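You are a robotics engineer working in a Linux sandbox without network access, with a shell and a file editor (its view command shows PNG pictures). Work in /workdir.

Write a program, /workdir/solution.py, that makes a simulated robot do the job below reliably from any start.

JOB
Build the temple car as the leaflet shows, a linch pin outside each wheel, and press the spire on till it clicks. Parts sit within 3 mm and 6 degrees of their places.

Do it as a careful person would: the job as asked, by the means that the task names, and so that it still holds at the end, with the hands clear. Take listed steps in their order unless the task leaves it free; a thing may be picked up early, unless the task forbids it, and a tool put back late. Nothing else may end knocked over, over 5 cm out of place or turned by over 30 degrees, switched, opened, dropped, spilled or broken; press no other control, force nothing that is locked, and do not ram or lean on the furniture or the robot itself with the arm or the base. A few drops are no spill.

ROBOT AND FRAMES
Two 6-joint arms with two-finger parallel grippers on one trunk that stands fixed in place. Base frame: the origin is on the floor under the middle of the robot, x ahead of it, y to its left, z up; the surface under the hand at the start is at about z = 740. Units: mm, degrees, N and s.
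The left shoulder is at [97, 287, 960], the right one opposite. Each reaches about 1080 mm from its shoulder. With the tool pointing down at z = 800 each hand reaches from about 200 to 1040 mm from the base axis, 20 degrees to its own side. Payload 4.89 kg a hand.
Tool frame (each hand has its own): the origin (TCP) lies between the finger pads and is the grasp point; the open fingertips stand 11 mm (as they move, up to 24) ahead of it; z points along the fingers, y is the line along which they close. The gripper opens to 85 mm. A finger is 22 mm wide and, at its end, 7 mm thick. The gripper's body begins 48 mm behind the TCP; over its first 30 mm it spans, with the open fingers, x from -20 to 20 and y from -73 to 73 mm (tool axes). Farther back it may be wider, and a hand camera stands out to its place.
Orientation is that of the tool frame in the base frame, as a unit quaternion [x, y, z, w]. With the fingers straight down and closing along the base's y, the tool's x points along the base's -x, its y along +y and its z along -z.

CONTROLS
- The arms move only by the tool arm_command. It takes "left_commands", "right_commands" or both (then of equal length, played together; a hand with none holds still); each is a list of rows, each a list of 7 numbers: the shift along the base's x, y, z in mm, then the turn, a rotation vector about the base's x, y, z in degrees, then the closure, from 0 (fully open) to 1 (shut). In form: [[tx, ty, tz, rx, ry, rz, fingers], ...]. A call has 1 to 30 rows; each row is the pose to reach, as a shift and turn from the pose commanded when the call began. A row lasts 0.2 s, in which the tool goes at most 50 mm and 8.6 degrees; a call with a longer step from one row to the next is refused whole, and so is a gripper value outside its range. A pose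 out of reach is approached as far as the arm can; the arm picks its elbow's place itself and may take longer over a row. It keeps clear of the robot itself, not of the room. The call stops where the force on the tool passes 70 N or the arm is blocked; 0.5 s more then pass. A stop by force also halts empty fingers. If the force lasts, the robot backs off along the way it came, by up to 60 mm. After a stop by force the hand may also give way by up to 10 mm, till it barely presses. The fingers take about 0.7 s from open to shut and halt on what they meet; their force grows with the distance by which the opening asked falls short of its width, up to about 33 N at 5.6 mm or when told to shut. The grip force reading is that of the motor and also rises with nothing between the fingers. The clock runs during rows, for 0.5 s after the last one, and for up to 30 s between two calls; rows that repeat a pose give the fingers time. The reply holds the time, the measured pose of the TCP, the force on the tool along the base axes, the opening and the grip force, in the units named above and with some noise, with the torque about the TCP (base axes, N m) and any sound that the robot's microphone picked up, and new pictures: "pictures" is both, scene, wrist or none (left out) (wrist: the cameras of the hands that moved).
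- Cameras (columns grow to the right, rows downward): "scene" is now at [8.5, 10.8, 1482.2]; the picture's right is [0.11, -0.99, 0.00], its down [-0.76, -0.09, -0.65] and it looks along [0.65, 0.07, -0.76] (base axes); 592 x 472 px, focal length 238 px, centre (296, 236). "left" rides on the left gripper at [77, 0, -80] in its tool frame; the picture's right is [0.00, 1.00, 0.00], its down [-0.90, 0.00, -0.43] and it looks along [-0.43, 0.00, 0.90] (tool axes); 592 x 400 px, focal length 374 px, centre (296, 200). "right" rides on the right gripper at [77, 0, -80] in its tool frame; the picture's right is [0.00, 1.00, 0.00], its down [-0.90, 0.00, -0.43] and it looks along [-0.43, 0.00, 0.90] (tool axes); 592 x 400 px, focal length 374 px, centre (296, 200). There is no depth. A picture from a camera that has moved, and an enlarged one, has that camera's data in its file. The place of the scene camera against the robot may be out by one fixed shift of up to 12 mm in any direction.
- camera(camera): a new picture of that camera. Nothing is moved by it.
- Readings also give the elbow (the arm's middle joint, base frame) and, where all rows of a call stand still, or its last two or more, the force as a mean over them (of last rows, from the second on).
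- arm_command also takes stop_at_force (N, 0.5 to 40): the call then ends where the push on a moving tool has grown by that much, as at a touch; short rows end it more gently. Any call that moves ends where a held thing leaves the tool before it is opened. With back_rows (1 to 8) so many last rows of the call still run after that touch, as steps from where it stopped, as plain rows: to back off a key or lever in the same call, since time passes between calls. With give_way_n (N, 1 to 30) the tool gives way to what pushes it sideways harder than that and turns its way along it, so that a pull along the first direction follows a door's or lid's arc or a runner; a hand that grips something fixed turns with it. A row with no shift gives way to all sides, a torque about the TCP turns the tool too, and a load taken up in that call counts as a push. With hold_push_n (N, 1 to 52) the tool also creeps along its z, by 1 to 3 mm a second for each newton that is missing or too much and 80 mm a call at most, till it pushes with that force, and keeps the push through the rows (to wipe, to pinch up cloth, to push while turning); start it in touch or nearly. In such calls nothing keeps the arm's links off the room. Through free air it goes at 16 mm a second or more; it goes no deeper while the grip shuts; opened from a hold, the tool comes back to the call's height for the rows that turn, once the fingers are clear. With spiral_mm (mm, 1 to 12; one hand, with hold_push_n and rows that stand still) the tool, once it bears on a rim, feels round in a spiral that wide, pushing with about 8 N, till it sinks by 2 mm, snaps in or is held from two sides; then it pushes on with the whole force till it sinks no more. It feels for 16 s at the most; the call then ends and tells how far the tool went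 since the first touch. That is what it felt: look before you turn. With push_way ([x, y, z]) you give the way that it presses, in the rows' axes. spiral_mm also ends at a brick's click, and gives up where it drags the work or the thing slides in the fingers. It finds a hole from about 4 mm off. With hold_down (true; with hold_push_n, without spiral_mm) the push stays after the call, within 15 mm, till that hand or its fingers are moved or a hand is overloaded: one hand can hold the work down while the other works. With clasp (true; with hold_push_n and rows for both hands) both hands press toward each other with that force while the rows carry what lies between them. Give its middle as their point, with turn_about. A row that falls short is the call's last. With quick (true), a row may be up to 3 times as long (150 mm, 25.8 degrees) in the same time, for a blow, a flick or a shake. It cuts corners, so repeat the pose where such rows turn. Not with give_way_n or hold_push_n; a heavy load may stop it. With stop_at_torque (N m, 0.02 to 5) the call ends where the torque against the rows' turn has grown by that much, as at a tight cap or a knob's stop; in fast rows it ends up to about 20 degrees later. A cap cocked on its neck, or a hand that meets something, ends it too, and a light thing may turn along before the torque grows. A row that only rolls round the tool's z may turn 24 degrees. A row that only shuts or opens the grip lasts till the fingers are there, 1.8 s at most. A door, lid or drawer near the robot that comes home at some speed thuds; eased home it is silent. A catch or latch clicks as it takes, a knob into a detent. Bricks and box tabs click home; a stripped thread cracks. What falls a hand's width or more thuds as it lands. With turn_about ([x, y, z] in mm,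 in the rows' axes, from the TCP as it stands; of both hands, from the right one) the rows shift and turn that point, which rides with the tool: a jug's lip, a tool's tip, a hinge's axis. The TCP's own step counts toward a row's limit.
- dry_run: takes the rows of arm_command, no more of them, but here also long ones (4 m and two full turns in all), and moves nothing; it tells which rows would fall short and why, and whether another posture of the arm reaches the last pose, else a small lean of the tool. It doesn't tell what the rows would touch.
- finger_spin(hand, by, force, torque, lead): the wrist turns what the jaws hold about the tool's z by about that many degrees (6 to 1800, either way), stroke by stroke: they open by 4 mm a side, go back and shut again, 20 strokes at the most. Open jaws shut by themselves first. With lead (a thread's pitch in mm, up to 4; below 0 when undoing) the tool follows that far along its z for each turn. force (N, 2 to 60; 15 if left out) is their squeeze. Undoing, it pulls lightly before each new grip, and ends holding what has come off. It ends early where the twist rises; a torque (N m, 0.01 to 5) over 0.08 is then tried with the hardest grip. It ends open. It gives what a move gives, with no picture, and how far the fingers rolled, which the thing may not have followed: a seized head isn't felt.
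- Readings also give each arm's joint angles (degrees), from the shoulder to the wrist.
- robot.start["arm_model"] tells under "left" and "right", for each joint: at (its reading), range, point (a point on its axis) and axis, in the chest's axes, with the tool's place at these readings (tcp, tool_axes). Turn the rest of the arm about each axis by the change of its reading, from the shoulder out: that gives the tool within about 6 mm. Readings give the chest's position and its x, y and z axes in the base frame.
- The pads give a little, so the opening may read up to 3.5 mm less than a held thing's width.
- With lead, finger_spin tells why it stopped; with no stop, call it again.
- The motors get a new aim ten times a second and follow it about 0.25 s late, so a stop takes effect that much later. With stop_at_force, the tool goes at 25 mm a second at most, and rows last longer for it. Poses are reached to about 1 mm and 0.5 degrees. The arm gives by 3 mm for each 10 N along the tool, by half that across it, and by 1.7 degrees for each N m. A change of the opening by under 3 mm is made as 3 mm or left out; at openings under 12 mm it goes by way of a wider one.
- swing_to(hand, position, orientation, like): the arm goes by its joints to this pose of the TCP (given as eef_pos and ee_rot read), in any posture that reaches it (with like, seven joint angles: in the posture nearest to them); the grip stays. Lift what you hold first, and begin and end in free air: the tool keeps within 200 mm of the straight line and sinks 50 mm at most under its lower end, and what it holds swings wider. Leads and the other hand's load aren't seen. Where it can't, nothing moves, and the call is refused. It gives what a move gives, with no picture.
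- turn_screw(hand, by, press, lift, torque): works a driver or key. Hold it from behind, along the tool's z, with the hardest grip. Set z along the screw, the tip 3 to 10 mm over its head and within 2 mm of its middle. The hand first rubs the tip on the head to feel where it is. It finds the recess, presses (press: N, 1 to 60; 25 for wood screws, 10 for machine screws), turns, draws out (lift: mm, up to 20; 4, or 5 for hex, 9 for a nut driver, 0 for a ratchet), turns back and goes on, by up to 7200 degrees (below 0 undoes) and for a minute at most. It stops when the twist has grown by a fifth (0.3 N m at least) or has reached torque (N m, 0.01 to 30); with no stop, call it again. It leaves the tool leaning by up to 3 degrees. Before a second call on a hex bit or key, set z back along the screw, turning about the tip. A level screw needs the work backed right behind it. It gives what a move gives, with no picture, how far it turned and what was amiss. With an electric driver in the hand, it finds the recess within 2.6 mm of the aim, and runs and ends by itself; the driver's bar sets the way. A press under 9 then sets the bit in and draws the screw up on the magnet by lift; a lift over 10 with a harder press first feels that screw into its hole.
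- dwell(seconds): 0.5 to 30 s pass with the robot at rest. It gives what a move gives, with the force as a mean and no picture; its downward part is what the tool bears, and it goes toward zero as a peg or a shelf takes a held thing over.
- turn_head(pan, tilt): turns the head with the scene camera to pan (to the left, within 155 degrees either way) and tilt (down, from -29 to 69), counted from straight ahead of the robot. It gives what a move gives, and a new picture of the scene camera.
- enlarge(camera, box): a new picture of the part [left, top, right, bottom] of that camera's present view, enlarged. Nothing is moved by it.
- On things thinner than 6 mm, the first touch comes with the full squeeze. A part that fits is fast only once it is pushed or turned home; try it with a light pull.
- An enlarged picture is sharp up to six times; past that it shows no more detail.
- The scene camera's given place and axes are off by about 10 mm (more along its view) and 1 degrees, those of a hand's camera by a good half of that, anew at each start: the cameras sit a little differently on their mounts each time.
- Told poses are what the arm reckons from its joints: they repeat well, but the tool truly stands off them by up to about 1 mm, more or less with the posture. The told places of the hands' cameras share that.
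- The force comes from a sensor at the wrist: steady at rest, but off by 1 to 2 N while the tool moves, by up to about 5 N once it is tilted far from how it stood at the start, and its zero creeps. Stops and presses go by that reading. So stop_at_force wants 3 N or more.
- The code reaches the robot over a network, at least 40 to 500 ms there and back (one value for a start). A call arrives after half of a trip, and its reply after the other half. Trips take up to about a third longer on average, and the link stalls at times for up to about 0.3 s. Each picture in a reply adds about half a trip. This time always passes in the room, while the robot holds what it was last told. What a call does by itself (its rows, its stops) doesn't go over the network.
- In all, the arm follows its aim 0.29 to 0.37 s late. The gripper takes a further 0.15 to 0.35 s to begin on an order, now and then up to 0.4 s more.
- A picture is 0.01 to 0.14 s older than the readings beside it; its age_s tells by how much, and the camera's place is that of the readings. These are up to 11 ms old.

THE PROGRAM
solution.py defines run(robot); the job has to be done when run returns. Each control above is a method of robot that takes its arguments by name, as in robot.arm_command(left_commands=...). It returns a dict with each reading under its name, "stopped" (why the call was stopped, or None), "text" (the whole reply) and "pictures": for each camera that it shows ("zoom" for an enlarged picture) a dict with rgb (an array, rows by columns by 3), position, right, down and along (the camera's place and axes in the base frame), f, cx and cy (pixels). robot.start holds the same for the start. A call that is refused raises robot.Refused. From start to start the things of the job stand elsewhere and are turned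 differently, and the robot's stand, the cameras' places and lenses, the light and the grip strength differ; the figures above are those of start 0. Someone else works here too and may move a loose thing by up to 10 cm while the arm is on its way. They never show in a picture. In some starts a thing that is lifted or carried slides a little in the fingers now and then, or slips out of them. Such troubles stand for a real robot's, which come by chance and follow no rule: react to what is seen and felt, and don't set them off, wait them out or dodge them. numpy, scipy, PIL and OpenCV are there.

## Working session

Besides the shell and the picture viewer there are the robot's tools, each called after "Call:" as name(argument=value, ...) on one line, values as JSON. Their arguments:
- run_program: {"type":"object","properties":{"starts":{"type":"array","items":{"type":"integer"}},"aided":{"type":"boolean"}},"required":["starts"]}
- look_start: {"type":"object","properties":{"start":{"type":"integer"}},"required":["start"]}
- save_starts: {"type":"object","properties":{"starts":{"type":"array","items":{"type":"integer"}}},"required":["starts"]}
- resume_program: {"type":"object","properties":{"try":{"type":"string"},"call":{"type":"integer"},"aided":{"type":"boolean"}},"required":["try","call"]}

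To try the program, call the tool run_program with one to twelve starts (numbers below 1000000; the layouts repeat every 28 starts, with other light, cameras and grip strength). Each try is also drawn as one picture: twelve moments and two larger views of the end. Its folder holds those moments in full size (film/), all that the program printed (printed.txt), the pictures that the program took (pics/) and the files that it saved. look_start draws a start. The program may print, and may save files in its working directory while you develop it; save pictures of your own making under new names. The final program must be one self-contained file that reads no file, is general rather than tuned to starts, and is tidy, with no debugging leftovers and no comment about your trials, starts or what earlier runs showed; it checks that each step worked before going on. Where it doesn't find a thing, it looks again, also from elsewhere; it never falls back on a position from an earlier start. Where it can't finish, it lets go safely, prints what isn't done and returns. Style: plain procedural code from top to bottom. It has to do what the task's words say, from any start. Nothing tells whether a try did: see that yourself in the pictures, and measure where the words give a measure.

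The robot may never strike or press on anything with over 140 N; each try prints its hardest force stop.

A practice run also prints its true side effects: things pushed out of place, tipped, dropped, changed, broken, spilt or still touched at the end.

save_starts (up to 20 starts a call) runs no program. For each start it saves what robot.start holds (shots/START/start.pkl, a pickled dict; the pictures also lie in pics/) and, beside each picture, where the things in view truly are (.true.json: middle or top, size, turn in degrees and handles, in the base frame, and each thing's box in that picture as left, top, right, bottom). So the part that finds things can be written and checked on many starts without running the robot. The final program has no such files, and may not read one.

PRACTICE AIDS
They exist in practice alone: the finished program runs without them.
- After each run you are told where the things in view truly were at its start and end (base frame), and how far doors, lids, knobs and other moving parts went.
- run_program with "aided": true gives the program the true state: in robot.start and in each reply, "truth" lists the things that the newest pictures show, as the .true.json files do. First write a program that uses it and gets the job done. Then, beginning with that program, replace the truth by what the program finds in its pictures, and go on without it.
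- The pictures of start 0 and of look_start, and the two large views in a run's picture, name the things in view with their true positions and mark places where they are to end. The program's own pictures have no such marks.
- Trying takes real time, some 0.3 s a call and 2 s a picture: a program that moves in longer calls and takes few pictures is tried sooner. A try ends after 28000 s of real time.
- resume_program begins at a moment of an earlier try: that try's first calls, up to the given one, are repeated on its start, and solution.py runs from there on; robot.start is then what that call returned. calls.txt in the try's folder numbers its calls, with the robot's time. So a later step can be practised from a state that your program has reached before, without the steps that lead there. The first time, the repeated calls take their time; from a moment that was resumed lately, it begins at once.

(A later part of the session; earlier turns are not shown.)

```bash
cd /workdir/dev/src; cat 30_vision.py 40_arms.py
```

```text
# ---------------------------------------------------------------- pictures

def make_view(picture, fix, balance):
    """A picture with its camera pose, corrected by the calibration `fix`."""
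    told = pose(np.array([picture['right'], picture['down'], picture['along']], float).T, picture['position'])
    u, _, vt = np.linalg.svd(told[:3, :3])
    told[:3, :3] = u @ vt
    return Bag(rgb=np.asarray(picture['rgb']), told=told, T=told @ fix, balance=balance, colours=None, fingers=[],
               f=float(picture['f']), c=np.array([picture['cx'], picture['cy']], float))


def project(view, points):
    p = (np.asarray(points, float) - view.T[:3, 3]) @ view.T[:3, :3]
    return view.c + view.f * p[..., :2] / np.maximum(p[..., 2:], 1.0)


def rays_of(view, pixels):
    d = np.concatenate([(pixels - view.c) / view.f, np.ones((len(pixels), 1))], 1) @ view.T[:3, :3].T
    return d / np.linalg.norm(d, axis=1, keepdims=True)


def on_level(view, pixels, z):
    d = rays_of(view, np.atleast_2d(np.asarray(pixels, float)))
    return view.T[:3, 3] + d * (z - view.T[2, 3]) / d[:, 2:]


def inside(view, pixels, margin=0):
    height, width = view.rgb.shape[:2]
    return ((pixels >= margin) & (pixels <= (width - margin, height - margin))).all(-1)


def sample(image, pixels):
    q = (pixels - 0.5).astype(np.float32)
    return cv2.remap(image, q[..., 0], q[..., 1], cv2.INTER_LINEAR, borderMode=cv2.BORDER_REPLICATE)


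def ramp(x, a, b):
    return np.clip((x - a) / (b - a), 0, 1)


def grey_balance(rgb):
    """Channel gains that make the table top, the commonest pale colour, a neutral grey."""
    p = rgb[::4, ::4].reshape(-1, 3).astype(np.float32) + 1
    p = p[(p.min(1) > 50) & (p.max(1) < 235) & (p.min(1) > 0.72 * p.max(1))]
    if len(p) < 200:
        return np.ones(3, np.float32)
    return 1 / np.median(p / p.mean(1, keepdims=True), axis=0)


def colours_of(view):
    """For each colour class a map of how well each pixel fits it, from 0 to 1."""
    if view.colours is None:
        view.smooth = cv2.GaussianBlur(view.rgb.astype(np.float32) * (view.balance / 255), (0, 0), 0.7)
        hue, saturation, value = cv2.split(cv2.cvtColor(view.smooth, cv2.COLOR_RGB2HSV))
        hue = np.where(hue > 270, hue - 360, hue)
        s = saturation * value / (value + 0.07)
        warm = ramp(hue, 12, 22) * ramp(hue, 70, 55)
        plain = ramp(s, 0.22, 0.1)
        grey = np.median(value[plain > 0.9]) if (plain > 0.9).sum() > 500 else 0.5
        bright = ramp(value / grey, 1.05, 1.35)
        maps = np.zeros((8,) + hue.shape, np.float32)
        maps[RED] = ramp(hue, -40, -25) * ramp(hue, 22, 12) * ramp(s, 0.16, 0.36)
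        maps[GREEN] = ramp(hue, 65, 90) * ramp(hue, 190, 170) * ramp(s, 0.12, 0.3)
        maps[GOLD] = warm * ramp(s, 0.38, 0.58)
        maps[WOOD] = warm * ramp(s, 0.1, 0.24) * ramp(s, 0.72, 0.55)
        maps[CREAM] = np.maximum(warm * ramp(s, 0.07, 0.16), bright) * ramp(s, 0.5, 0.33)
        maps[DARK] = ramp(value / grey, 0.6, 0.3)
        maps[PLAIN] = plain
        view.colours = maps
    return view.colours


# ---------------------------------------------------------------- fitting a shape to the edges in pictures

def visible_edges(view, thing, others):
    """Edge points of a thing that show in the view, with the colours to expect on both sides."""
    eye = view.T[:3, 3]
    points, tangents = outline_points(thing.shape, apply(inverse(thing.T), eye))
    world = apply(thing.T, points)
    pixels = project(view, world)
    along = project(view, world + 0.1 * tangents @ thing.T[:3, :3].T) - pixels
    length = np.linalg.norm(along, axis=1)
    far = np.linalg.norm(world - eye, axis=1)
    keep = inside(view, pixels, 4) & (length > 0.015 * view.f / far)
    points, pixels, far = points[keep], pixels[keep], far[keep]
    normals = along[keep][:, ::-1] * (1, -1) / length[keep, None]

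    def sides(things, offset):
        both = np.concatenate([pixels - offset[:, None] * normals, pixels + offset[:, None] * normals])
        depth, colour = cast_all(things, eye, rays_of(view, both))
        return depth.reshape(2, -1) - far, colour.reshape(2, -1)

    depth, colour = sides([thing], 0.02 * view.f / far)
    keep = (np.abs(depth.min(0)) < 1.8) & (colour[0] != colour[1])
    points, pixels, normals, far, own = points[keep], pixels[keep], normals[keep], far[keep], colour[:, keep]
    owned = np.abs(depth[:, keep]) < 1.8
    depth, colour = sides([thing] + list(others) + view.fingers, np.maximum(1.5, 0.4 * view.f / far))
    keep = (depth.min(0) > -5) & (colour[0] != colour[1]) & ((colour == own) | ~owned).all(0)
    return Bag(points=points[keep], normals=normals[keep], colour=colour[:, keep], owned=owned[:, keep])


def match_edges(view, edges, T, reach):
    """Looks along each edge's normal, up to `reach` mm, for the expected change of colour."""
    world = apply(T, edges.points)
    pixels = project(view, world)
    scale = view.f / np.linalg.norm(world.mean(0) - view.T[:3, 3])
    step = max(0.7, reach * scale / 16)
    half, flank = int(np.ceil(max(reach * scale, 2.5) / step)), int(np.clip(0.9 * scale / step, 3, 6))
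    offsets = np.arange(-half - 2 * flank, half + 2 * flank + 1) * step
    line = pixels[:, None] + offsets[None, :, None] * edges.normals[:, None]
    aside = edges.normals[:, None, ::-1] * (1, -1)
    maps = colours_of(view)
    rgb = sum(sample(view.smooth, line + k * aside) for k in (-1, 0, 1)) / 3
    fits = np.stack([sample(m, line) for m in maps])
    rows = np.arange(len(pixels))
    value = rgb.max(2)
    fits[HOLE] = ramp(value / (value.max(1, keepdims=True) + 1e-3), 0.95, 0.6)
    own = [fits[edges.colour[k], rows] * edges.owned[k][:, None] for k in (0, 1)]
    total = np.pad(np.cumsum(own[1] - own[0], 1), ((0, 0), (1, 0)))
    middle = np.arange(2 * flank, 2 * flank + 2 * half + 1)
    score = (total[:, middle + flank + 1] - total[:, middle + 1] - total[:, middle] + total[:, middle - flank]) / flank
    score /= np.maximum(1, edges.owned.sum(0) * 0.7)[:, None]
    best = middle[(score * np.exp(-0.35 * (offsets[middle] / offsets[middle[-1]]) ** 2)).argmax(1)]
    strength = score[rows, best - middle[0]]
    window = rgb[rows[:, None], best[:, None] + np.arange(-flank - 1, flank + 2)]
    contrast = window[:, -2:].mean(1) - window[:, :2].mean(1)
    rise = np.maximum(((window[:, 2:] - window[:, :-2]) * contrast[:, None]).sum(2), 0)
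    rise = np.maximum(rise - 0.4 * rise.max(1, keepdims=True), 0) + 1e-9
    found = offsets[best] + step * (rise * np.arange(-flank, flank + 1)).sum(1) / rise.sum(1)
    target = pixels + found[:, None] * edges.normals
    weight = ramp(strength, 0.2, 0.55) * ramp(np.linalg.norm(contrast, axis=1), 0.03, 0.1) * inside(view, target, 2)
    return target, weight


def edge_terms(view, edges, T, target, pivot):
    """Distances (mm) of the edges from their matches, and their change with a small shift and turn."""
    world = apply(T, edges.points)
    local = apply(inverse(view.T), world)
    error = ((project(view, world) - target) * edges.normals).sum(1) * local[:, 2] / view.f
    push = np.c_[edges.normals, -(edges.normals * local[:, :2]).sum(1) / local[:, 2]] @ view.T[:3, :3].T
    return error, np.c_[push, np.cross(world - pivot, push)]


def stiffness(shifts, turns, axes=np.eye(3)):
    """Prior weights for a pose that is known to within these mm and degrees along the given axes."""
    K = np.zeros((6, 6))
    K[:3, :3] = axes @ np.diag(np.asarray(shifts, float) ** -2) @ axes.T
    K[3:, 3:] = axes @ np.diag(np.radians(turns) ** -2.0) @ axes.T
    return K


def robust(error, weight, reach):
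    return weight * np.maximum(1 - (error / max(0.7, reach)) ** 2, 0) ** 2 / max(0.4, 0.4 * reach) ** 2


def fit(thing, views, prior, others=(), reaches=(6, 3, 1.5, 0.8)):
    """The pose near thing.T that fits the views best, with the share of its edges found there."""
    trial = Bag(shape=thing.shape, T=thing.T.copy(), share=0.0, count=0, certainty=np.zeros((6, 6)))
    home = apply(thing.T, thing.shape.centre)
    for reach in reaches:
        seen = [(view, visible_edges(view, trial, others)) for view in views]
        seen = [(view, edges) for view, edges in seen if len(edges.points) > 5]
        if not seen:
            trial.share, trial.count = 0.0, 0
            break
        for _ in range(2):
            matches = [match_edges(view, edges, trial.T, reach) for view, edges in seen]
            weight = np.concatenate([w for _, w in matches])
            for _ in range(4):
                pivot = apply(trial.T, thing.shape.centre)
                terms = [edge_terms(v, e, trial.T, m[0], pivot) for (v, e), m in zip(seen, matches)]
                error, J = (np.concatenate(t) for t in zip(*terms))
                w = robust(error, weight, reach * 1.2)
                away = np.r_[pivot - home, rotation_vector(trial.T @ inverse(thing.T))]
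                trial.certainty = J.T @ (J * w[:, None])
                d = -np.linalg.solve(trial.certainty + prior, J.T @ (w * error) + prior @ away)
                trial.T = shift(d[:3]) @ about(pivot, rotation(d[3:])) @ trial.T
        grain = np.concatenate([np.full(len(e.points), np.linalg.norm(home - v.T[:3, 3]) / v.f) for v, e in seen])
        trial.share, trial.count = float(np.mean((weight > 0.3) & (np.abs(error) < 0.5 + grain))), len(error)
    return trial


def solve_mount(views, fits, T, doubt):
    """The camera correction and the body's level pose, its height within `doubt`, that reconcile single views."""
    centre = SHAPES['body'].centre
    posture = np.diag([0.35 ** 2] * 3 + [np.radians(0.08) ** 2] * 3)
    seen = [inverse(view.T) @ found.T for view, found in zip(views, fits)]
    weights = [np.linalg.cholesky(np.linalg.inv(np.linalg.inv(found.certainty + 1e-3 * np.eye(6)) + posture)).T
               for found in fits]

    def unpack(x):
        return shift(x[:3]) @ rotation(x[3:6]), shift(x[6:9]) @ about(T[:3, 3], turn('z', x[9])) @ T

    def errors(x):
        fix, body = unpack(x)
        out = [x[:3] / 6, x[3:6] / np.radians(0.8), x[8:9] / doubt]
        for view, M, W in zip(views, seen, weights):
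            there = view.told @ fix @ M
            out.append(W @ np.r_[apply(there, centre) - apply(body, centre), rotation_vector(there @ inverse(body))])
        return np.concatenate(out)

    return unpack(least_squares(errors, np.zeros(10), loss='soft_l1', f_scale=2, x_scale='jac').x)
# ---------------------------------------------------------------- the arms' reach and the room that they take

HANDS = ('left', 'right')
SHOULDER = np.array([60.0, 420.0, 960.0])
UPPER_ARM, FOREARM, WRIST_OFFSET, WRIST_LINK, TOOL_LENGTH = 425.0, 392.2, 133.5, 100.0, 242.0
JOINT_LOW = np.array([-120, -70, 14, -20, 25, -171])
JOINT_HIGH = np.array([120, 100, 155, 205, 155, 171])
MIRROR = np.diag([1.0, -1.0, 1.0, 1.0])
FULL_OPENING = 85.2
CAMERA = shift(77, 0, -80) @ turn('y', -25.46) @ turn('z', 90)


def other(hand):
    return 'right' if hand == 'left' else 'left'


def side(hand):
    return 1 if hand == 'left' else -1


def solve_arm(hand, T):
    """Joint angles and the points from elbow to wrist for a tool pose, or None out of reach."""
    if hand == 'right':
        T = MIRROR @ T @ MIRROR
    x, z = T[:3, 0], T[:3, 2]
    wrist = T[:3, 3] - TOOL_LENGTH * z - SHOULDER
    radius = np.hypot(wrist[0], wrist[1])
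    if radius < 2 * WRIST_OFFSET:
        return None
    bearing = np.arctan2(wrist[1], wrist[0]) + np.arcsin(WRIST_OFFSET / radius)
    out, across = np.array([np.cos(bearing), np.sin(bearing), 0]), np.array([-np.sin(bearing), np.cos(bearing), 0])
    if abs(z @ across) > 0.99:
        return None
    link = unit(np.array([-z[2] * across[1], z[2] * across[0], z[0] * across[1] - z[1] * across[0]]))
    knee = wrist - WRIST_LINK * link
    far, high = knee @ out, knee[2]
    cosine = (far ** 2 + high ** 2 - UPPER_ARM ** 2 - FOREARM ** 2) / (2 * UPPER_ARM * FOREARM)
    if abs(cosine) > 1:
        return None
    bend = np.arccos(cosine)
    lift = np.arctan2(far, high) - np.arctan2(FOREARM * np.sin(bend), UPPER_ARM + FOREARM * cosine)
    joints = np.degrees([-bearing, lift, bend, lift + bend + np.pi / 2 - np.arctan2(link @ out, link[2]),
                         np.pi / 2 + np.arcsin(z @ across), np.arctan2(-link @ T[:3, 1], -link @ x)])
    elbow = UPPER_ARM * (np.sin(lift) * out + np.cos(lift) * Z)
    points = SHOULDER + np.array([elbow, knee + WRIST_OFFSET * across, knee, wrist, wrist + 70 * z])
    return Bag(joints=joints, points=points * (1, side(hand), 1))


def reaches(hand, T, spare=0):
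    arm = solve_arm(hand, T)
    return arm is not None and (arm.joints > JOINT_LOW + spare).all() and (arm.joints < JOINT_HIGH - spare).all()


def tool_axes(hand, joints):
    """The tool's orientation at these joint angles."""
    q = joints
    T = turn('z', -q[0]) @ turn('y', q[1] + q[2] - q[3]) @ turn('x', q[4] - 90) @ turn('z', q[5]) @ downward(180)
    return (T if hand == 'left' else MIRROR @ T @ MIRROR)[:3, :3]


def fingertip(width):
    """How far the fingertips stand ahead of the TCP at an opening."""
    return float(np.interp(width, [0, 12, 30, 42, 57, 72, 85], [24, 24.4, 23.7, 22.3, 19.6, 15.7, 11.2]))


def finger_blocks(width, opening=None):
    """The fingers in tool axes, over their whole stroke from `width` to `opening`."""
    inner, outer = width / 2, (opening or width) / 2
    front, back = fingertip(width), fingertip(opening or width)
    blocks = []
    for s in (1, -1):
        blocks += [block((-11, 11), sorted((s * inner, s * (outer + 7))), (back - 38, front), DARK),
                   block((-8, 8), sorted((s * (inner + 6), s * (outer + 13.5))), (back - 45, front - 6), DARK),
                   block((-14.5, 14.5), sorted((s * inner, s * (outer + 14))), (back - 59, front - 38), DARK),
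                   block((-13, 13), sorted((s * inner, s * (outer + 33))), (back - 59, front - 44), DARK)]
    return np.array(blocks)


def hand_blocks(width, opening=None):
    linkage = 67 + (opening or width) / 9
    return np.r_[finger_blocks(width, opening), [
        block((-20, 20), (-linkage, linkage), (-100, -48), DARK),
        block((-20, 20), (6, linkage), (-48, fingertip(width) - 58), DARK),
        block((-20, 20), (-linkage, -6), (-48, fingertip(width) - 58), DARK),
        block((-39, 39), (-39, 39), (-200, -98), DARK),
        block((-58, -30), (-20, 20), (-126, -83), DARK),
        block((38, 100), (-19, 19), (-130, -81), DARK)]]


def block_corners(blocks):
    return blocks[:, [[i, j, k] for i in (0, 3) for j in (1, 4) for k in (2, 5)]].reshape(-1, 3)


def block_gaps(blocks, points):
    """How far each point is from the blocks, up to 40 mm; all in the same axes."""
    gaps = np.full(len(points), 40.0)
    near = ((points > blocks[:, :3].min(0) - 40) & (points < blocks[:, 3:6].max(0) + 40)).all(1)
    p = points[near][:, None]
    d = np.maximum(np.maximum(blocks[:, :3] - p, p - blocks[:, 3:6]), 0)
    gaps[near] = np.minimum(40, np.sqrt(np.einsum('ijk,ijk->ij', d, d).min(1)))
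    return gaps


def block_gap(blocks, points):
    return float(block_gaps(blocks, points).min(initial=40))


def swept(blocks, way):
    """The room that blocks take while they move along a way."""
    return blocks + np.r_[np.minimum(way, 0), np.maximum(way, 0), 0]


def arm_gap(hand, T, points):
    """The least distance of forearm and wrist from the table and from points."""
    arm = solve_arm(hand, T)
    if arm is None:
        return -100.0
    gap = arm.points[:, 2].min() - S.table.z
    points = points[points[:, 2] > arm.points[:, 2].min() - 110]
    for a, b in zip(arm.points[:-1], arm.points[1:]):
        if len(points):
            s = np.clip((points - a) @ (b - a) / ((b - a) @ (b - a)), 0, 1)
            gap = min(gap, np.linalg.norm(points - a - s[:, None] * (b - a), axis=1).min())
    return gap - 62


def cloud(things, near=None, within=330):
    """Surface points of the things, as far as they lie near a place."""
    points = np.concatenate([apply(t.T, t.shape.skin) for t in things] + [np.zeros((0, 3))])
    return points if near is None else points[np.linalg.norm(points - near, axis=1) < within]


def hand_cloud(hand, T, width):
    """Points on a hand and its wrist, as an obstacle for the other one."""
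    points = apply(T, skin_points(Bag(lathes=[], blocks=hand_blocks(width)), 4))
    joints = solve_arm(hand, T).points
    ball = np.array([(i, j, k) for i in (-1, 0, 1) for j in (-1, 0, 1) for k in (-1, 0, 1) if i or j or k], float)
    ball *= 45 / np.linalg.norm(ball, axis=1, keepdims=True)
    along = np.concatenate([np.linspace(a, b, 8) for a, b in zip(joints[:-1], joints[1:])])
    return np.r_[points, (along[:, None] + ball).reshape(-1, 3)]


def thinned(points, cell=7.0):
    keys = np.floor(points / cell).astype(np.int64) @ np.array([1, 1 << 12, 1 << 24])
    return points[np.unique(keys, return_index=True)[1]]
```

```bash
cd /workdir/dev/src; cat 50_motion.py 55_finding.py
```

```text
# ---------------------------------------------------------------- moving

S = Bag()


class Trouble(Exception):
    """A step did not go as planned."""


def note(reply):
    S.readings.update(reply)
    return reply


def tool(hand):
    return pose(Rotation.from_quat(S.readings[hand + '_ee_rot']).as_matrix(), S.readings[hand + '_eef_pos'])


def width_of(hand):
    return S.readings[hand + '_grip_width']


def force_on(hand):
    return np.array(S.readings[hand + '_ft_force'], float)


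def between(A, B, share):
    T = rotation(share * rotation_vector(B @ inverse(A))) @ A
    T[:3, 3] = A[:3, 3] + share * (B[:3, 3] - A[:3, 3])
    return T


def distance(A, B):
    return float(np.linalg.norm(A[:3, 3] - B[:3, 3]))


def turned(A, B):
    return float(np.degrees(np.linalg.norm(rotation_vector(B @ inverse(A)))))


def straight(A, B, step=44):
    count = int(np.ceil(max(distance(A, B) / step, turned(A, B) / min(7.5, step), 1e-6)))
    return [between(A, B, (k + 1) / count) for k in range(count)]


def by_joints(hand, A, B, step=44):
    """A straight way for the TCP, on which the wrist turns the way round that its joints allow."""
    a, b = solve_arm(hand, A), solve_arm(hand, B)
    if a is None or b is None:
        return straight(A, B, step)

    def at(share):
        return pose(tool_axes(hand, a.joints + share * (b.joints - a.joints)),
                    A[:3, 3] + share * (B[:3, 3] - A[:3, 3]))

    rate = 8 * max(turned(at(k / 8), at((k + 1) / 8)) for k in range(8))
    count = int(np.ceil(max(distance(A, B) / step, rate / 7.5, 1e-6)))
    return [at((k + 1) / count) for k in range(count)]


def play(ways, settle=2, **options):
    """Plays a list of tool poses for each given hand, in as many calls as that takes."""
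    length = max(len(way) for way in ways.values()) + settle
    ways = {hand: way + way[-1:] * (length - len(way)) for hand, way in ways.items()}
    done = 0
    while done < length:
        end = done + 1
        while end < min(length, done + 30) and all(turned(S.aim[h], way[end]) < 160 for h, way in ways.items()):
            end += 1
        commands = {hand + '_commands': [
            [*map(float, T[:3, 3] - S.aim[hand][:3, 3]),
             *map(float, np.degrees(rotation_vector(T @ inverse(S.aim[hand])))), max(0.0, 1 - S.opening[hand] / FULL_OPENING)]
            for T in way[done:end]] for hand, way in ways.items()}
        reply = note(S.robot.arm_command(**commands, **options))
        for hand, way in ways.items():
            trust = 1.0 if reply['stopped'] or distance(way[end - 1], tool(hand)) > 4 else 0.4 * (end == length)
            S.aim[hand] = between(way[end - 1], tool(hand), trust)
        for hand in HANDS:
            if S.held[hand]:
                S.held[hand].T = tool(hand) @ S.held[hand].hold
        if reply['stopped']:
            break
        done = end
    return reply


def follow(ways, settle=2):
    """Plays ways through free air, where nothing should stop the hands."""
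    stopped = play(ways, settle)['stopped']
    if stopped:
        raise Trouble(stopped)


def glide(hand, T, step=20, settle=2):
    follow({hand: straight(S.aim[hand], T, step)}, settle)


def feel(hand, stops, force, step=5):
    """Goes straight from stop to stop unless it meets something. Tells whether it did."""
    way = [T for A, B in zip([S.aim[hand]] + stops, stops) for T in straight(A, B, step)]
    return bool(play({hand: way}, 1, stop_at_force=force)['stopped'])


def set_fingers(hand, opening):
    S.opening[hand] = float(np.clip(opening, 0, FULL_OPENING))
    play({hand: [S.aim[hand]]}, 1)


def surroundings(hand, without=()):
    """Points on all that this hand has to keep clear of."""
    things = [t for t in S.things if t is not S.held[hand] and t not in without]
    return np.r_[cloud(things), hand_cloud(other(hand), tool(other(hand)), width_of(other(hand)))]


def load_block(hold, shape):
    """The room that a held thing takes, in tool axes."""
    points = apply(hold, shape.skin)
    return np.r_[points.min(0), points.max(0), DARK][None]


def room(hand, T, blocks, points):
    """How far the hand, with these blocks, and its arm stay from the points and the table."""
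    return min(block_gap(blocks, apply(inverse(T), points)), arm_gap(hand, T, points) + 10,
               apply(T, block_corners(blocks))[:, 2].min() - S.table.z + 4)


def blocks_of(hand):
    held = S.held[hand]
    if held:
        return np.r_[hand_blocks(width_of(hand)), load_block(held.hold, held.shape)]
    return hand_blocks(*sorted((width_of(hand), S.opening[hand])))


def route(hand, goal):
    """The lowest clear way to a pose: straight, or up, across and down."""
    start, blocks, points = S.aim[hand], blocks_of(hand), thinned(surroundings(hand))
    ends = [min(24, room(hand, T, blocks, points) - 3) for T in (start, goal)]

    def clear(way):
        return all(reaches(hand, T, -4) and room(hand, T, blocks, points) > min(
            24, ends[0] + distance(T, start) / 3, ends[1] + distance(T, goal) / 3) for T in way)

    if clear(by_joints(hand, start, goal, 20)):
        return by_joints(hand, start, goal)
    for z in np.arange(min(start[2, 3], goal[2, 3]) + 25, S.table.z + 480, 25):
        A, B = (shift(0, 0, max(0, z - T[2, 3])) @ T for T in (start, goal))
        for pull in (0, 60, 140):
            C, D = (shift(pull * unit((SHOULDER * (1, side(hand), 1) - T[:3, 3]) * (1, 1, 0))) @ T for T in (A, B))
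            stops = [start, A] + ([C, D] if pull else []) + [B, goal]
            legs = [(P, Q) for P, Q in zip(stops[:-1], stops[1:]) if distance(P, Q) + turned(P, Q) > 0.5]
            if all(clear(by_joints(hand, P, Q, 20)) for P, Q in legs):
                return [T for P, Q in legs for T in by_joints(hand, P, Q) + [Q]][:-1]
    raise Trouble('no clear way for the %s hand' % hand)


def rest_pose(hand):
    return shift(430, side(hand) * 560, S.table.z + 270) @ downward(180)


def travel(hand, goal, opening=None, alone=True):
    """Takes a hand through free air to a pose; the other one first gets out of the way."""
    if alone and distance(S.aim[other(hand)], rest_pose(other(hand))) > 10:
        travel(other(hand), rest_pose(other(hand)), alone=False)
    if opening is not None:
        S.opening[hand] = float(min(opening, FULL_OPENING))
    follow({hand: route(hand, goal)})
# ---------------------------------------------------------------- finding things

def new_thing(name, T):
    return Bag(name=name, shape=SHAPES[name], T=T, state='fixed' if name in RACKS + ('leaflet',) else 'loose',
               share=0.0, tries=0)


def middle(thing):
    return apply(thing.T, thing.shape.centre)


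def resting(name, tilt, yaw, place):
    """The pose of a thing that rests on the table with its middle over a place."""
    T = turn('z', yaw) @ turn('y', tilt) @ shift(-SHAPES[name].centre)
    lift = 2 if name == 'pillar' and tilt == 0 else 0
    return shift(place[0], place[1], S.table.z + lift - apply(T, SHAPES[name].skin)[:, 2].min()) @ T


def on_table(points, margin=0):
    return (np.abs(apply(inverse(S.table.T), points)[..., :2]) < S.table.half - margin).all(-1)


def outline_table(view):
    """Sets the outline of the table's grey top from a scene picture."""
    grid = np.stack(np.meshgrid(np.arange(250, 1600, 4.0), np.arange(-1100, 1100, 4.0), [S.table.z]), -1)[:, :, 0]
    rgb = cv2.GaussianBlur(sample(view.rgb, project(view, grid)).astype(np.float32), (0, 0), 1) + 1
    value = rgb.mean(2)
    tint = rgb / value[..., None]
    ahead = (np.abs(grid[..., 0] - 750) < 250) & (np.abs(grid[..., 1]) < 550) & (np.ptp(tint, axis=2) < 0.45)
    if ahead.sum() < 4000:
        raise Trouble('the table is not in view')
    value /= np.median(value[ahead])
    grey = (np.abs(tint - np.median(tint[ahead], axis=0)).max(2) < 0.09) & (value > 0.4) & (value < 1.33)
    labels = ndimage.label(ndimage.binary_opening(grey, np.ones((5, 5))))[0]
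    top = grid[(np.bincount(labels[ahead], minlength=labels.max() + 1) > 400)[labels] & (labels > 0)]
    if not len(top):
        raise Trouble('the table is not in view')
    ticks = np.arange(-1500, 1800, 8.0)

    def profiles(yaw):
        return [ndimage.gaussian_filter1d(np.histogram(along, ticks)[0] * 1.0, 1)
                for along in apply(turn('z', -yaw), top).T[:2]]

    yaw = max(np.arange(-20.25, 21, 0.5), key=lambda a: sum((np.diff(p) ** 2).sum() for p in profiles(a)))
    ends = np.array([ticks[np.flatnonzero(p > 0.45 * np.percentile(p[p > 1], 75))[[0, -1]] + (0, 1)]
                     for p in profiles(yaw)])
    S.table.T, S.table.half = turn('z', yaw) @ shift(*ends.mean(1), S.table.z), np.ptp(ends, axis=1) / 2


def find_leaflet(views, centre, span):
    """The leaning board whose border is brightest against what lies around it, within a span of a place."""
    edge = [(0, y, 0, 0, 0, 1) for y in np.linspace(-200, 200, 20)]
    edge += [(0, s * 215, z, 0, -s, 0) for s in (1, -1) for z in np.linspace(10, 280, 10)]
    points, inward = np.array(edge, float)[:, :3], np.array(edge, float)[:, 3:]
    whites = [cv2.morphologyEx((view.rgb * view.balance).min(2).astype(np.float32), cv2.MORPH_CLOSE, np.ones((5, 5)))
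              for view in views]
    best, yaws = np.array(centre, float), np.arange(-21, 22, 3)
    for step in (8, 3):
        ticks = np.arange(-span, span + 1, step)
        places = best + np.stack(np.meshgrid(ticks, ticks, [0]), -1).reshape(-1, 3)
        scores = np.zeros((len(yaws), len(places)))
        for score, yaw in zip(scores, yaws):
            T = turn('z', yaw) @ turn('y', LEAFLET_LEAN)
            for view, white in zip(views, whites):
                on, off = (project(view, places[:, None] + apply(T, points + s * (step + 2) * inward)) for s in (1, -1))
                contrast = np.log((sample(white, on) + 30) / (sample(white, off) + 30)).clip(-0.25, 0.25)
                score += (contrast * inside(view, on) * inside(view, off)).sum(1)
        i, k = np.unravel_index(scores.argmax(), scores.shape)
        best, yaw, yaws, span = places[k], yaws[i], yaws[i] + np.arange(-3, 3.1, 0.75), 12
    TRACE('leaflet', best.round(), yaw, scores.max().round(1))
    return new_thing('leaflet', shift(best) @ turn('z', yaw) @ turn('y', LEAFLET_LEAN))


def cover(view, mask, thing, margin):
    """Marks the pixels that a thing takes up."""
    points = apply(thing.T, thing.shape.skin)
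    ahead = (points - view.T[:3, 3]) @ view.T[:3, 2]
    pixels = project(view, points[ahead > 20])
    shown = inside(view, pixels, 0.01)
    if shown.any():
        marks = np.ones(mask.shape, np.uint8)
        marks[tuple(pixels[shown].astype(int).T[::-1])] = 0
        scale = view.f / np.percentile(ahead[ahead > 20][shown], 20)
        mask |= cv2.distanceTransform(marks, cv2.DIST_L2, 3) <= (2 + margin) * scale + 1


def unexplained(view):
    """The pixels in which new things may show: over the table, and clear of all that is known."""
    maps = colours_of(view)
    height, width = maps.shape[1:]
    pixels = np.stack(np.meshgrid(np.arange(width) + 0.5, np.arange(height) + 0.5), -1).reshape(-1, 2)
    places = on_level(view, pixels, S.table.z)
    known = np.zeros((height, width), bool)
    for thing in S.things + view.fingers:
        cover(view, known, thing, 0.5)
    for leaflet in named('leaflet', 'fixed'):
        behind = apply(inverse(leaflet.T), places).reshape(height, width, 3)
        known |= (behind[..., 0] > 0) & (np.abs(behind[..., 1]) < 228)
    top = on_table(places, 45).reshape(height, width).astype(np.uint8)
    near = on_table(places, -45).reshape(height, width)
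    labels = ndimage.label(ndimage.binary_opening(near & ~known & (maps[PLAIN] > 0.7), np.ones((5, 5))))[0]
    bare = (np.bincount(labels.ravel()) > 0.04 * labels.size)[labels] & (labels > 0)
    if bare.any():
        cv2.fillConvexPoly(top, cv2.convexHull(cv2.findNonZero(bare.astype(np.uint8))), 1)
    return ((top > 0) | near & (maps[GREEN] > 0.5) & (maps[DARK] < 0.9)) & ~known


def gains(view):
    """For each colour class: how much each pixel speaks for (1) or against (-1) a thing of that colour."""
    if not hasattr(view, 'gains'):
        maps = colours_of(view)
        fits = maps.copy()
        for due, seen, share in ((GOLD, WOOD, 0.65), (WOOD, GOLD, 0.4), (CREAM, WOOD, 0.6), (WOOD, CREAM, 0.4)):
            fits[due] = np.maximum(fits[due], share * maps[seen])
        view.gains = (1.5 * fits - 0.5 - 0.5 * maps[PLAIN] * (1 - fits)) * (1 - maps[DARK] * (1 - fits))
        view.gains[[DARK, PLAIN, HOLE]] = 0
    return view.gains


def stencil(view, shape, T, others=()):
    """Pixels on a thing, the colours due there, and the area in square mm that each stands for."""
    eye = view.T[:3, 3]
    skin = project(view, apply(T, shape.skin[::7]))
    low, high = skin.min(0), skin.max(0)
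    ticks = (np.arange(20) + 0.5) / 20
    pixels = low + np.stack(np.meshgrid(ticks, ticks), -1).reshape(-1, 2) * (high - low)
    rays = rays_of(view, pixels)
    depth, colour = cast(shape, T, eye, rays)
    hit = np.isfinite(depth) & (colour < DARK) & (depth < cast_all(others, eye, rays)[0] + 0.5)
    return pixels[hit], colour[hit], np.prod(high - low) / 400 * (np.linalg.norm(apply(T, shape.centre) - eye) / view.f) ** 2


def evidence(view, thing, others=(), mask=None):
    """The area that speaks for a thing at its pose, less that against it, and the area that shows at all."""
    if (middle(thing) - view.T[:3, 3]) @ view.T[:3, 2] < 40:
        return np.zeros(2)
    pixels, colour, area = stencil(view, thing.shape, thing.T, list(others) + view.fingers)
    shown = inside(view, pixels, 1)
    u, v = pixels[shown].astype(int).T
    weight = np.ones(len(u)) if mask is None else mask[v, u]
    return area * np.array([gains(view)[colour[shown], v, u] @ weight, weight.sum()])


def guesses(view, patch, names):
    """For each way that a thing can rest, the pose that best explains a patch of the picture."""
    v, u = np.nonzero(patch)
    centre = np.array([u.mean(), v.mean()]) + 0.5
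    place = on_level(view, centre, S.table.z + 20)[0]
    scale = view.f / np.linalg.norm(place - view.T[:3, 3])
    present = colours_of(view)[:, v, u].sum(1) / scale ** 2
    table = np.pad(gains(view) * view.mask, ((0, 0), (1, 1), (1, 1)))
    closeness = cv2.distanceTransform((~patch).astype(np.uint8), cv2.DIST_L2, 3)
    found = []
    for name in names:
        shape = SHAPES[name]
        step = max(1, round(scale * max(1.5, shape.radius / 14)))
        spots = np.argwhere(closeness[::step, ::step] < 0.45 * shape.radius * scale)[:, ::-1] * step
        for tilt, span in RESTS[name]:
            best = None
            for yaw in np.arange(0, span or 1, 12):
                T = resting(name, tilt, yaw, place)
                height = apply(T, shape.centre)[2]
                T = resting(name, tilt, yaw, on_level(view, centre, height)[0])
                pixels, colour, area = stencil(view, shape, T)
                if np.minimum(np.bincount(colour, minlength=8) * area, present).sum() < 0.2 * len(colour) * area:
                    break
                q = (spots[:, None] + np.floor(pixels - centre + 1.5).astype(int)).clip(0, np.array(table.shape[:0:-1]) - 1)
                score = table[colour, q[..., 1], q[..., 0]].sum(1) * area
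                if best is None or score.max() > best[0]:
                    best = score.max(), name, resting(name, tilt, yaw, on_level(view, spots[score.argmax()] + 0.5, height)[0])
            if best and best[0] > 15:
                found.append(best)
    return sorted(found, key=lambda guess: -guess[0])


def shape_area(thing):
    return np.prod(np.sort(np.ptp(thing.shape.skin, axis=0))[1:])


def neighbours(thing, within=60):
    return [t for t in S.things if t is not thing
            and np.linalg.norm(middle(t) - middle(thing)) < t.shape.radius + thing.shape.radius + within]


def level_prior(thing, slack=10):
    """A thing on the table may slide and turn, but hardly rise or tilt."""
    round_upright = thing.name not in RACKS + ('body', 'canopy') and abs(thing.T[2, 2]) > 0.9
    return stiffness([slack, slack, 0.01], [0.003, 0.003, 0.1 if round_upright else 15])


def convincing(agreement, share):
    return min(agreement, share) > 0.25 and agreement + share > 0.85


def discover(views, names=tuple(RESTS), near=None, within=150):
    """Adds the things that explain the coloured patches for which nothing known accounts."""
    for view in views:
        view.mask = unexplained(view)
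        view.seeds = view.mask & (colours_of(view)[:CREAM].max(0) > 0.5)
    for _ in range(40 * len(views)):
        patches = []
        for view in views:
            count, labels, stats, centres = cv2.connectedComponentsWithStats(view.seeds.astype(np.uint8))
            places = on_level(view, centres, S.table.z + 10)
            areas = stats[:, 4] * (np.linalg.norm(places - view.T[:3, 3], axis=1) / view.f) ** 2
            patches += [(areas[k], view, labels, k) for k in range(1, count) if areas[k] > 60
                        and (near is None or np.linalg.norm((places[k] - near)[:2]) < within)]
        if not patches:
            return
        _, view, labels, k = max(patches, key=lambda patch: patch[0])
        rivals = guesses(view, labels == k, names)[:4]
        winner, most = None, 0
        for score, name, T in rivals:
            if score < 0.5 * rivals[0][0]:
                break
            thing = new_thing(name, T)
            seeing = [v for v in views if evidence(v, thing, mask=v.mask)[1] > 30]
            found = fit(thing, seeing, level_prior(thing), neighbours(thing), (5, 2.5, 1.2))
            thing.T, thing.share = found.T, found.share
            for_it, shown = sum((evidence(v, thing, mask=v.mask) for v in seeing), np.zeros(2))
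            TRACE(name, round(T[2, 2], 1), middle(thing).round(), 'score', round(score), 'for', round(for_it), 'of', round(shown), 'share', round(found.share, 2), found.count)
            if convincing(for_it / max(shown, 0.3 * shape_area(thing)), found.share) and for_it * (0.5 + found.share) > most:
                winner, most = thing, for_it * (0.5 + found.share)
        TRACE('->', winner and winner.name)
        if winner is None:
            view.seeds &= labels != k
            continue
        S.things.append(winner)
        for v in views:
            known = ~v.mask
            cover(v, known, winner, 0.5)
            v.mask = ~known
            v.seeds &= v.mask


def confirm(view, thing):
    """Refits a thing that should show in the view. Tells whether it is there; None if too little of it shows."""
    others = neighbours(thing, 120)
    if evidence(view, thing, others)[1] < 0.3 * shape_area(thing):
        return None
    found = fit(thing, [view], level_prior(thing, 6), others, (5, 2.5, 1.2, 0.8))
    if found.share < 0.6 and thing.state == 'loose':
        leaning = fit(found, [view], stiffness([4, 4, 3], [8, 8, 8]), others, (4, 2.5, 1.2, 0.8))
        if leaning.share > max(0.7, found.share + 0.2) and apply(leaning.T, thing.shape.skin)[:, 2].min() > S.table.z - 1.5:
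            found = leaning
    for_it, shown = evidence(view, found, others)
    TRACE('confirm', thing.name, middle(found).round(1), 'moved', (middle(found) - middle(thing)).round(1), 'agree', for_it / max(shown, 1), 'share', found.share, found.count)
    if not convincing(for_it / max(shown, 1), found.share):
        return False
    thing.T, thing.share = found.T, found.share
    return True


def review(view, near, within=110):
    """Brings the list of things on the table up to date around a place."""
    for thing in [t for t in S.things if t.state in ('loose', 'fixed') and t.name != 'leaflet']:
        if np.linalg.norm((middle(thing) - near)[:2]) < within and confirm(view, thing) is False:
            for_it, shown = evidence(view, thing, neighbours(thing, 120))
            if thing.state == 'loose' or for_it < 0:
                S.things.remove(thing)
    discover([view], [name for name in RESTS if name != 'body'], near, within + 30)
```

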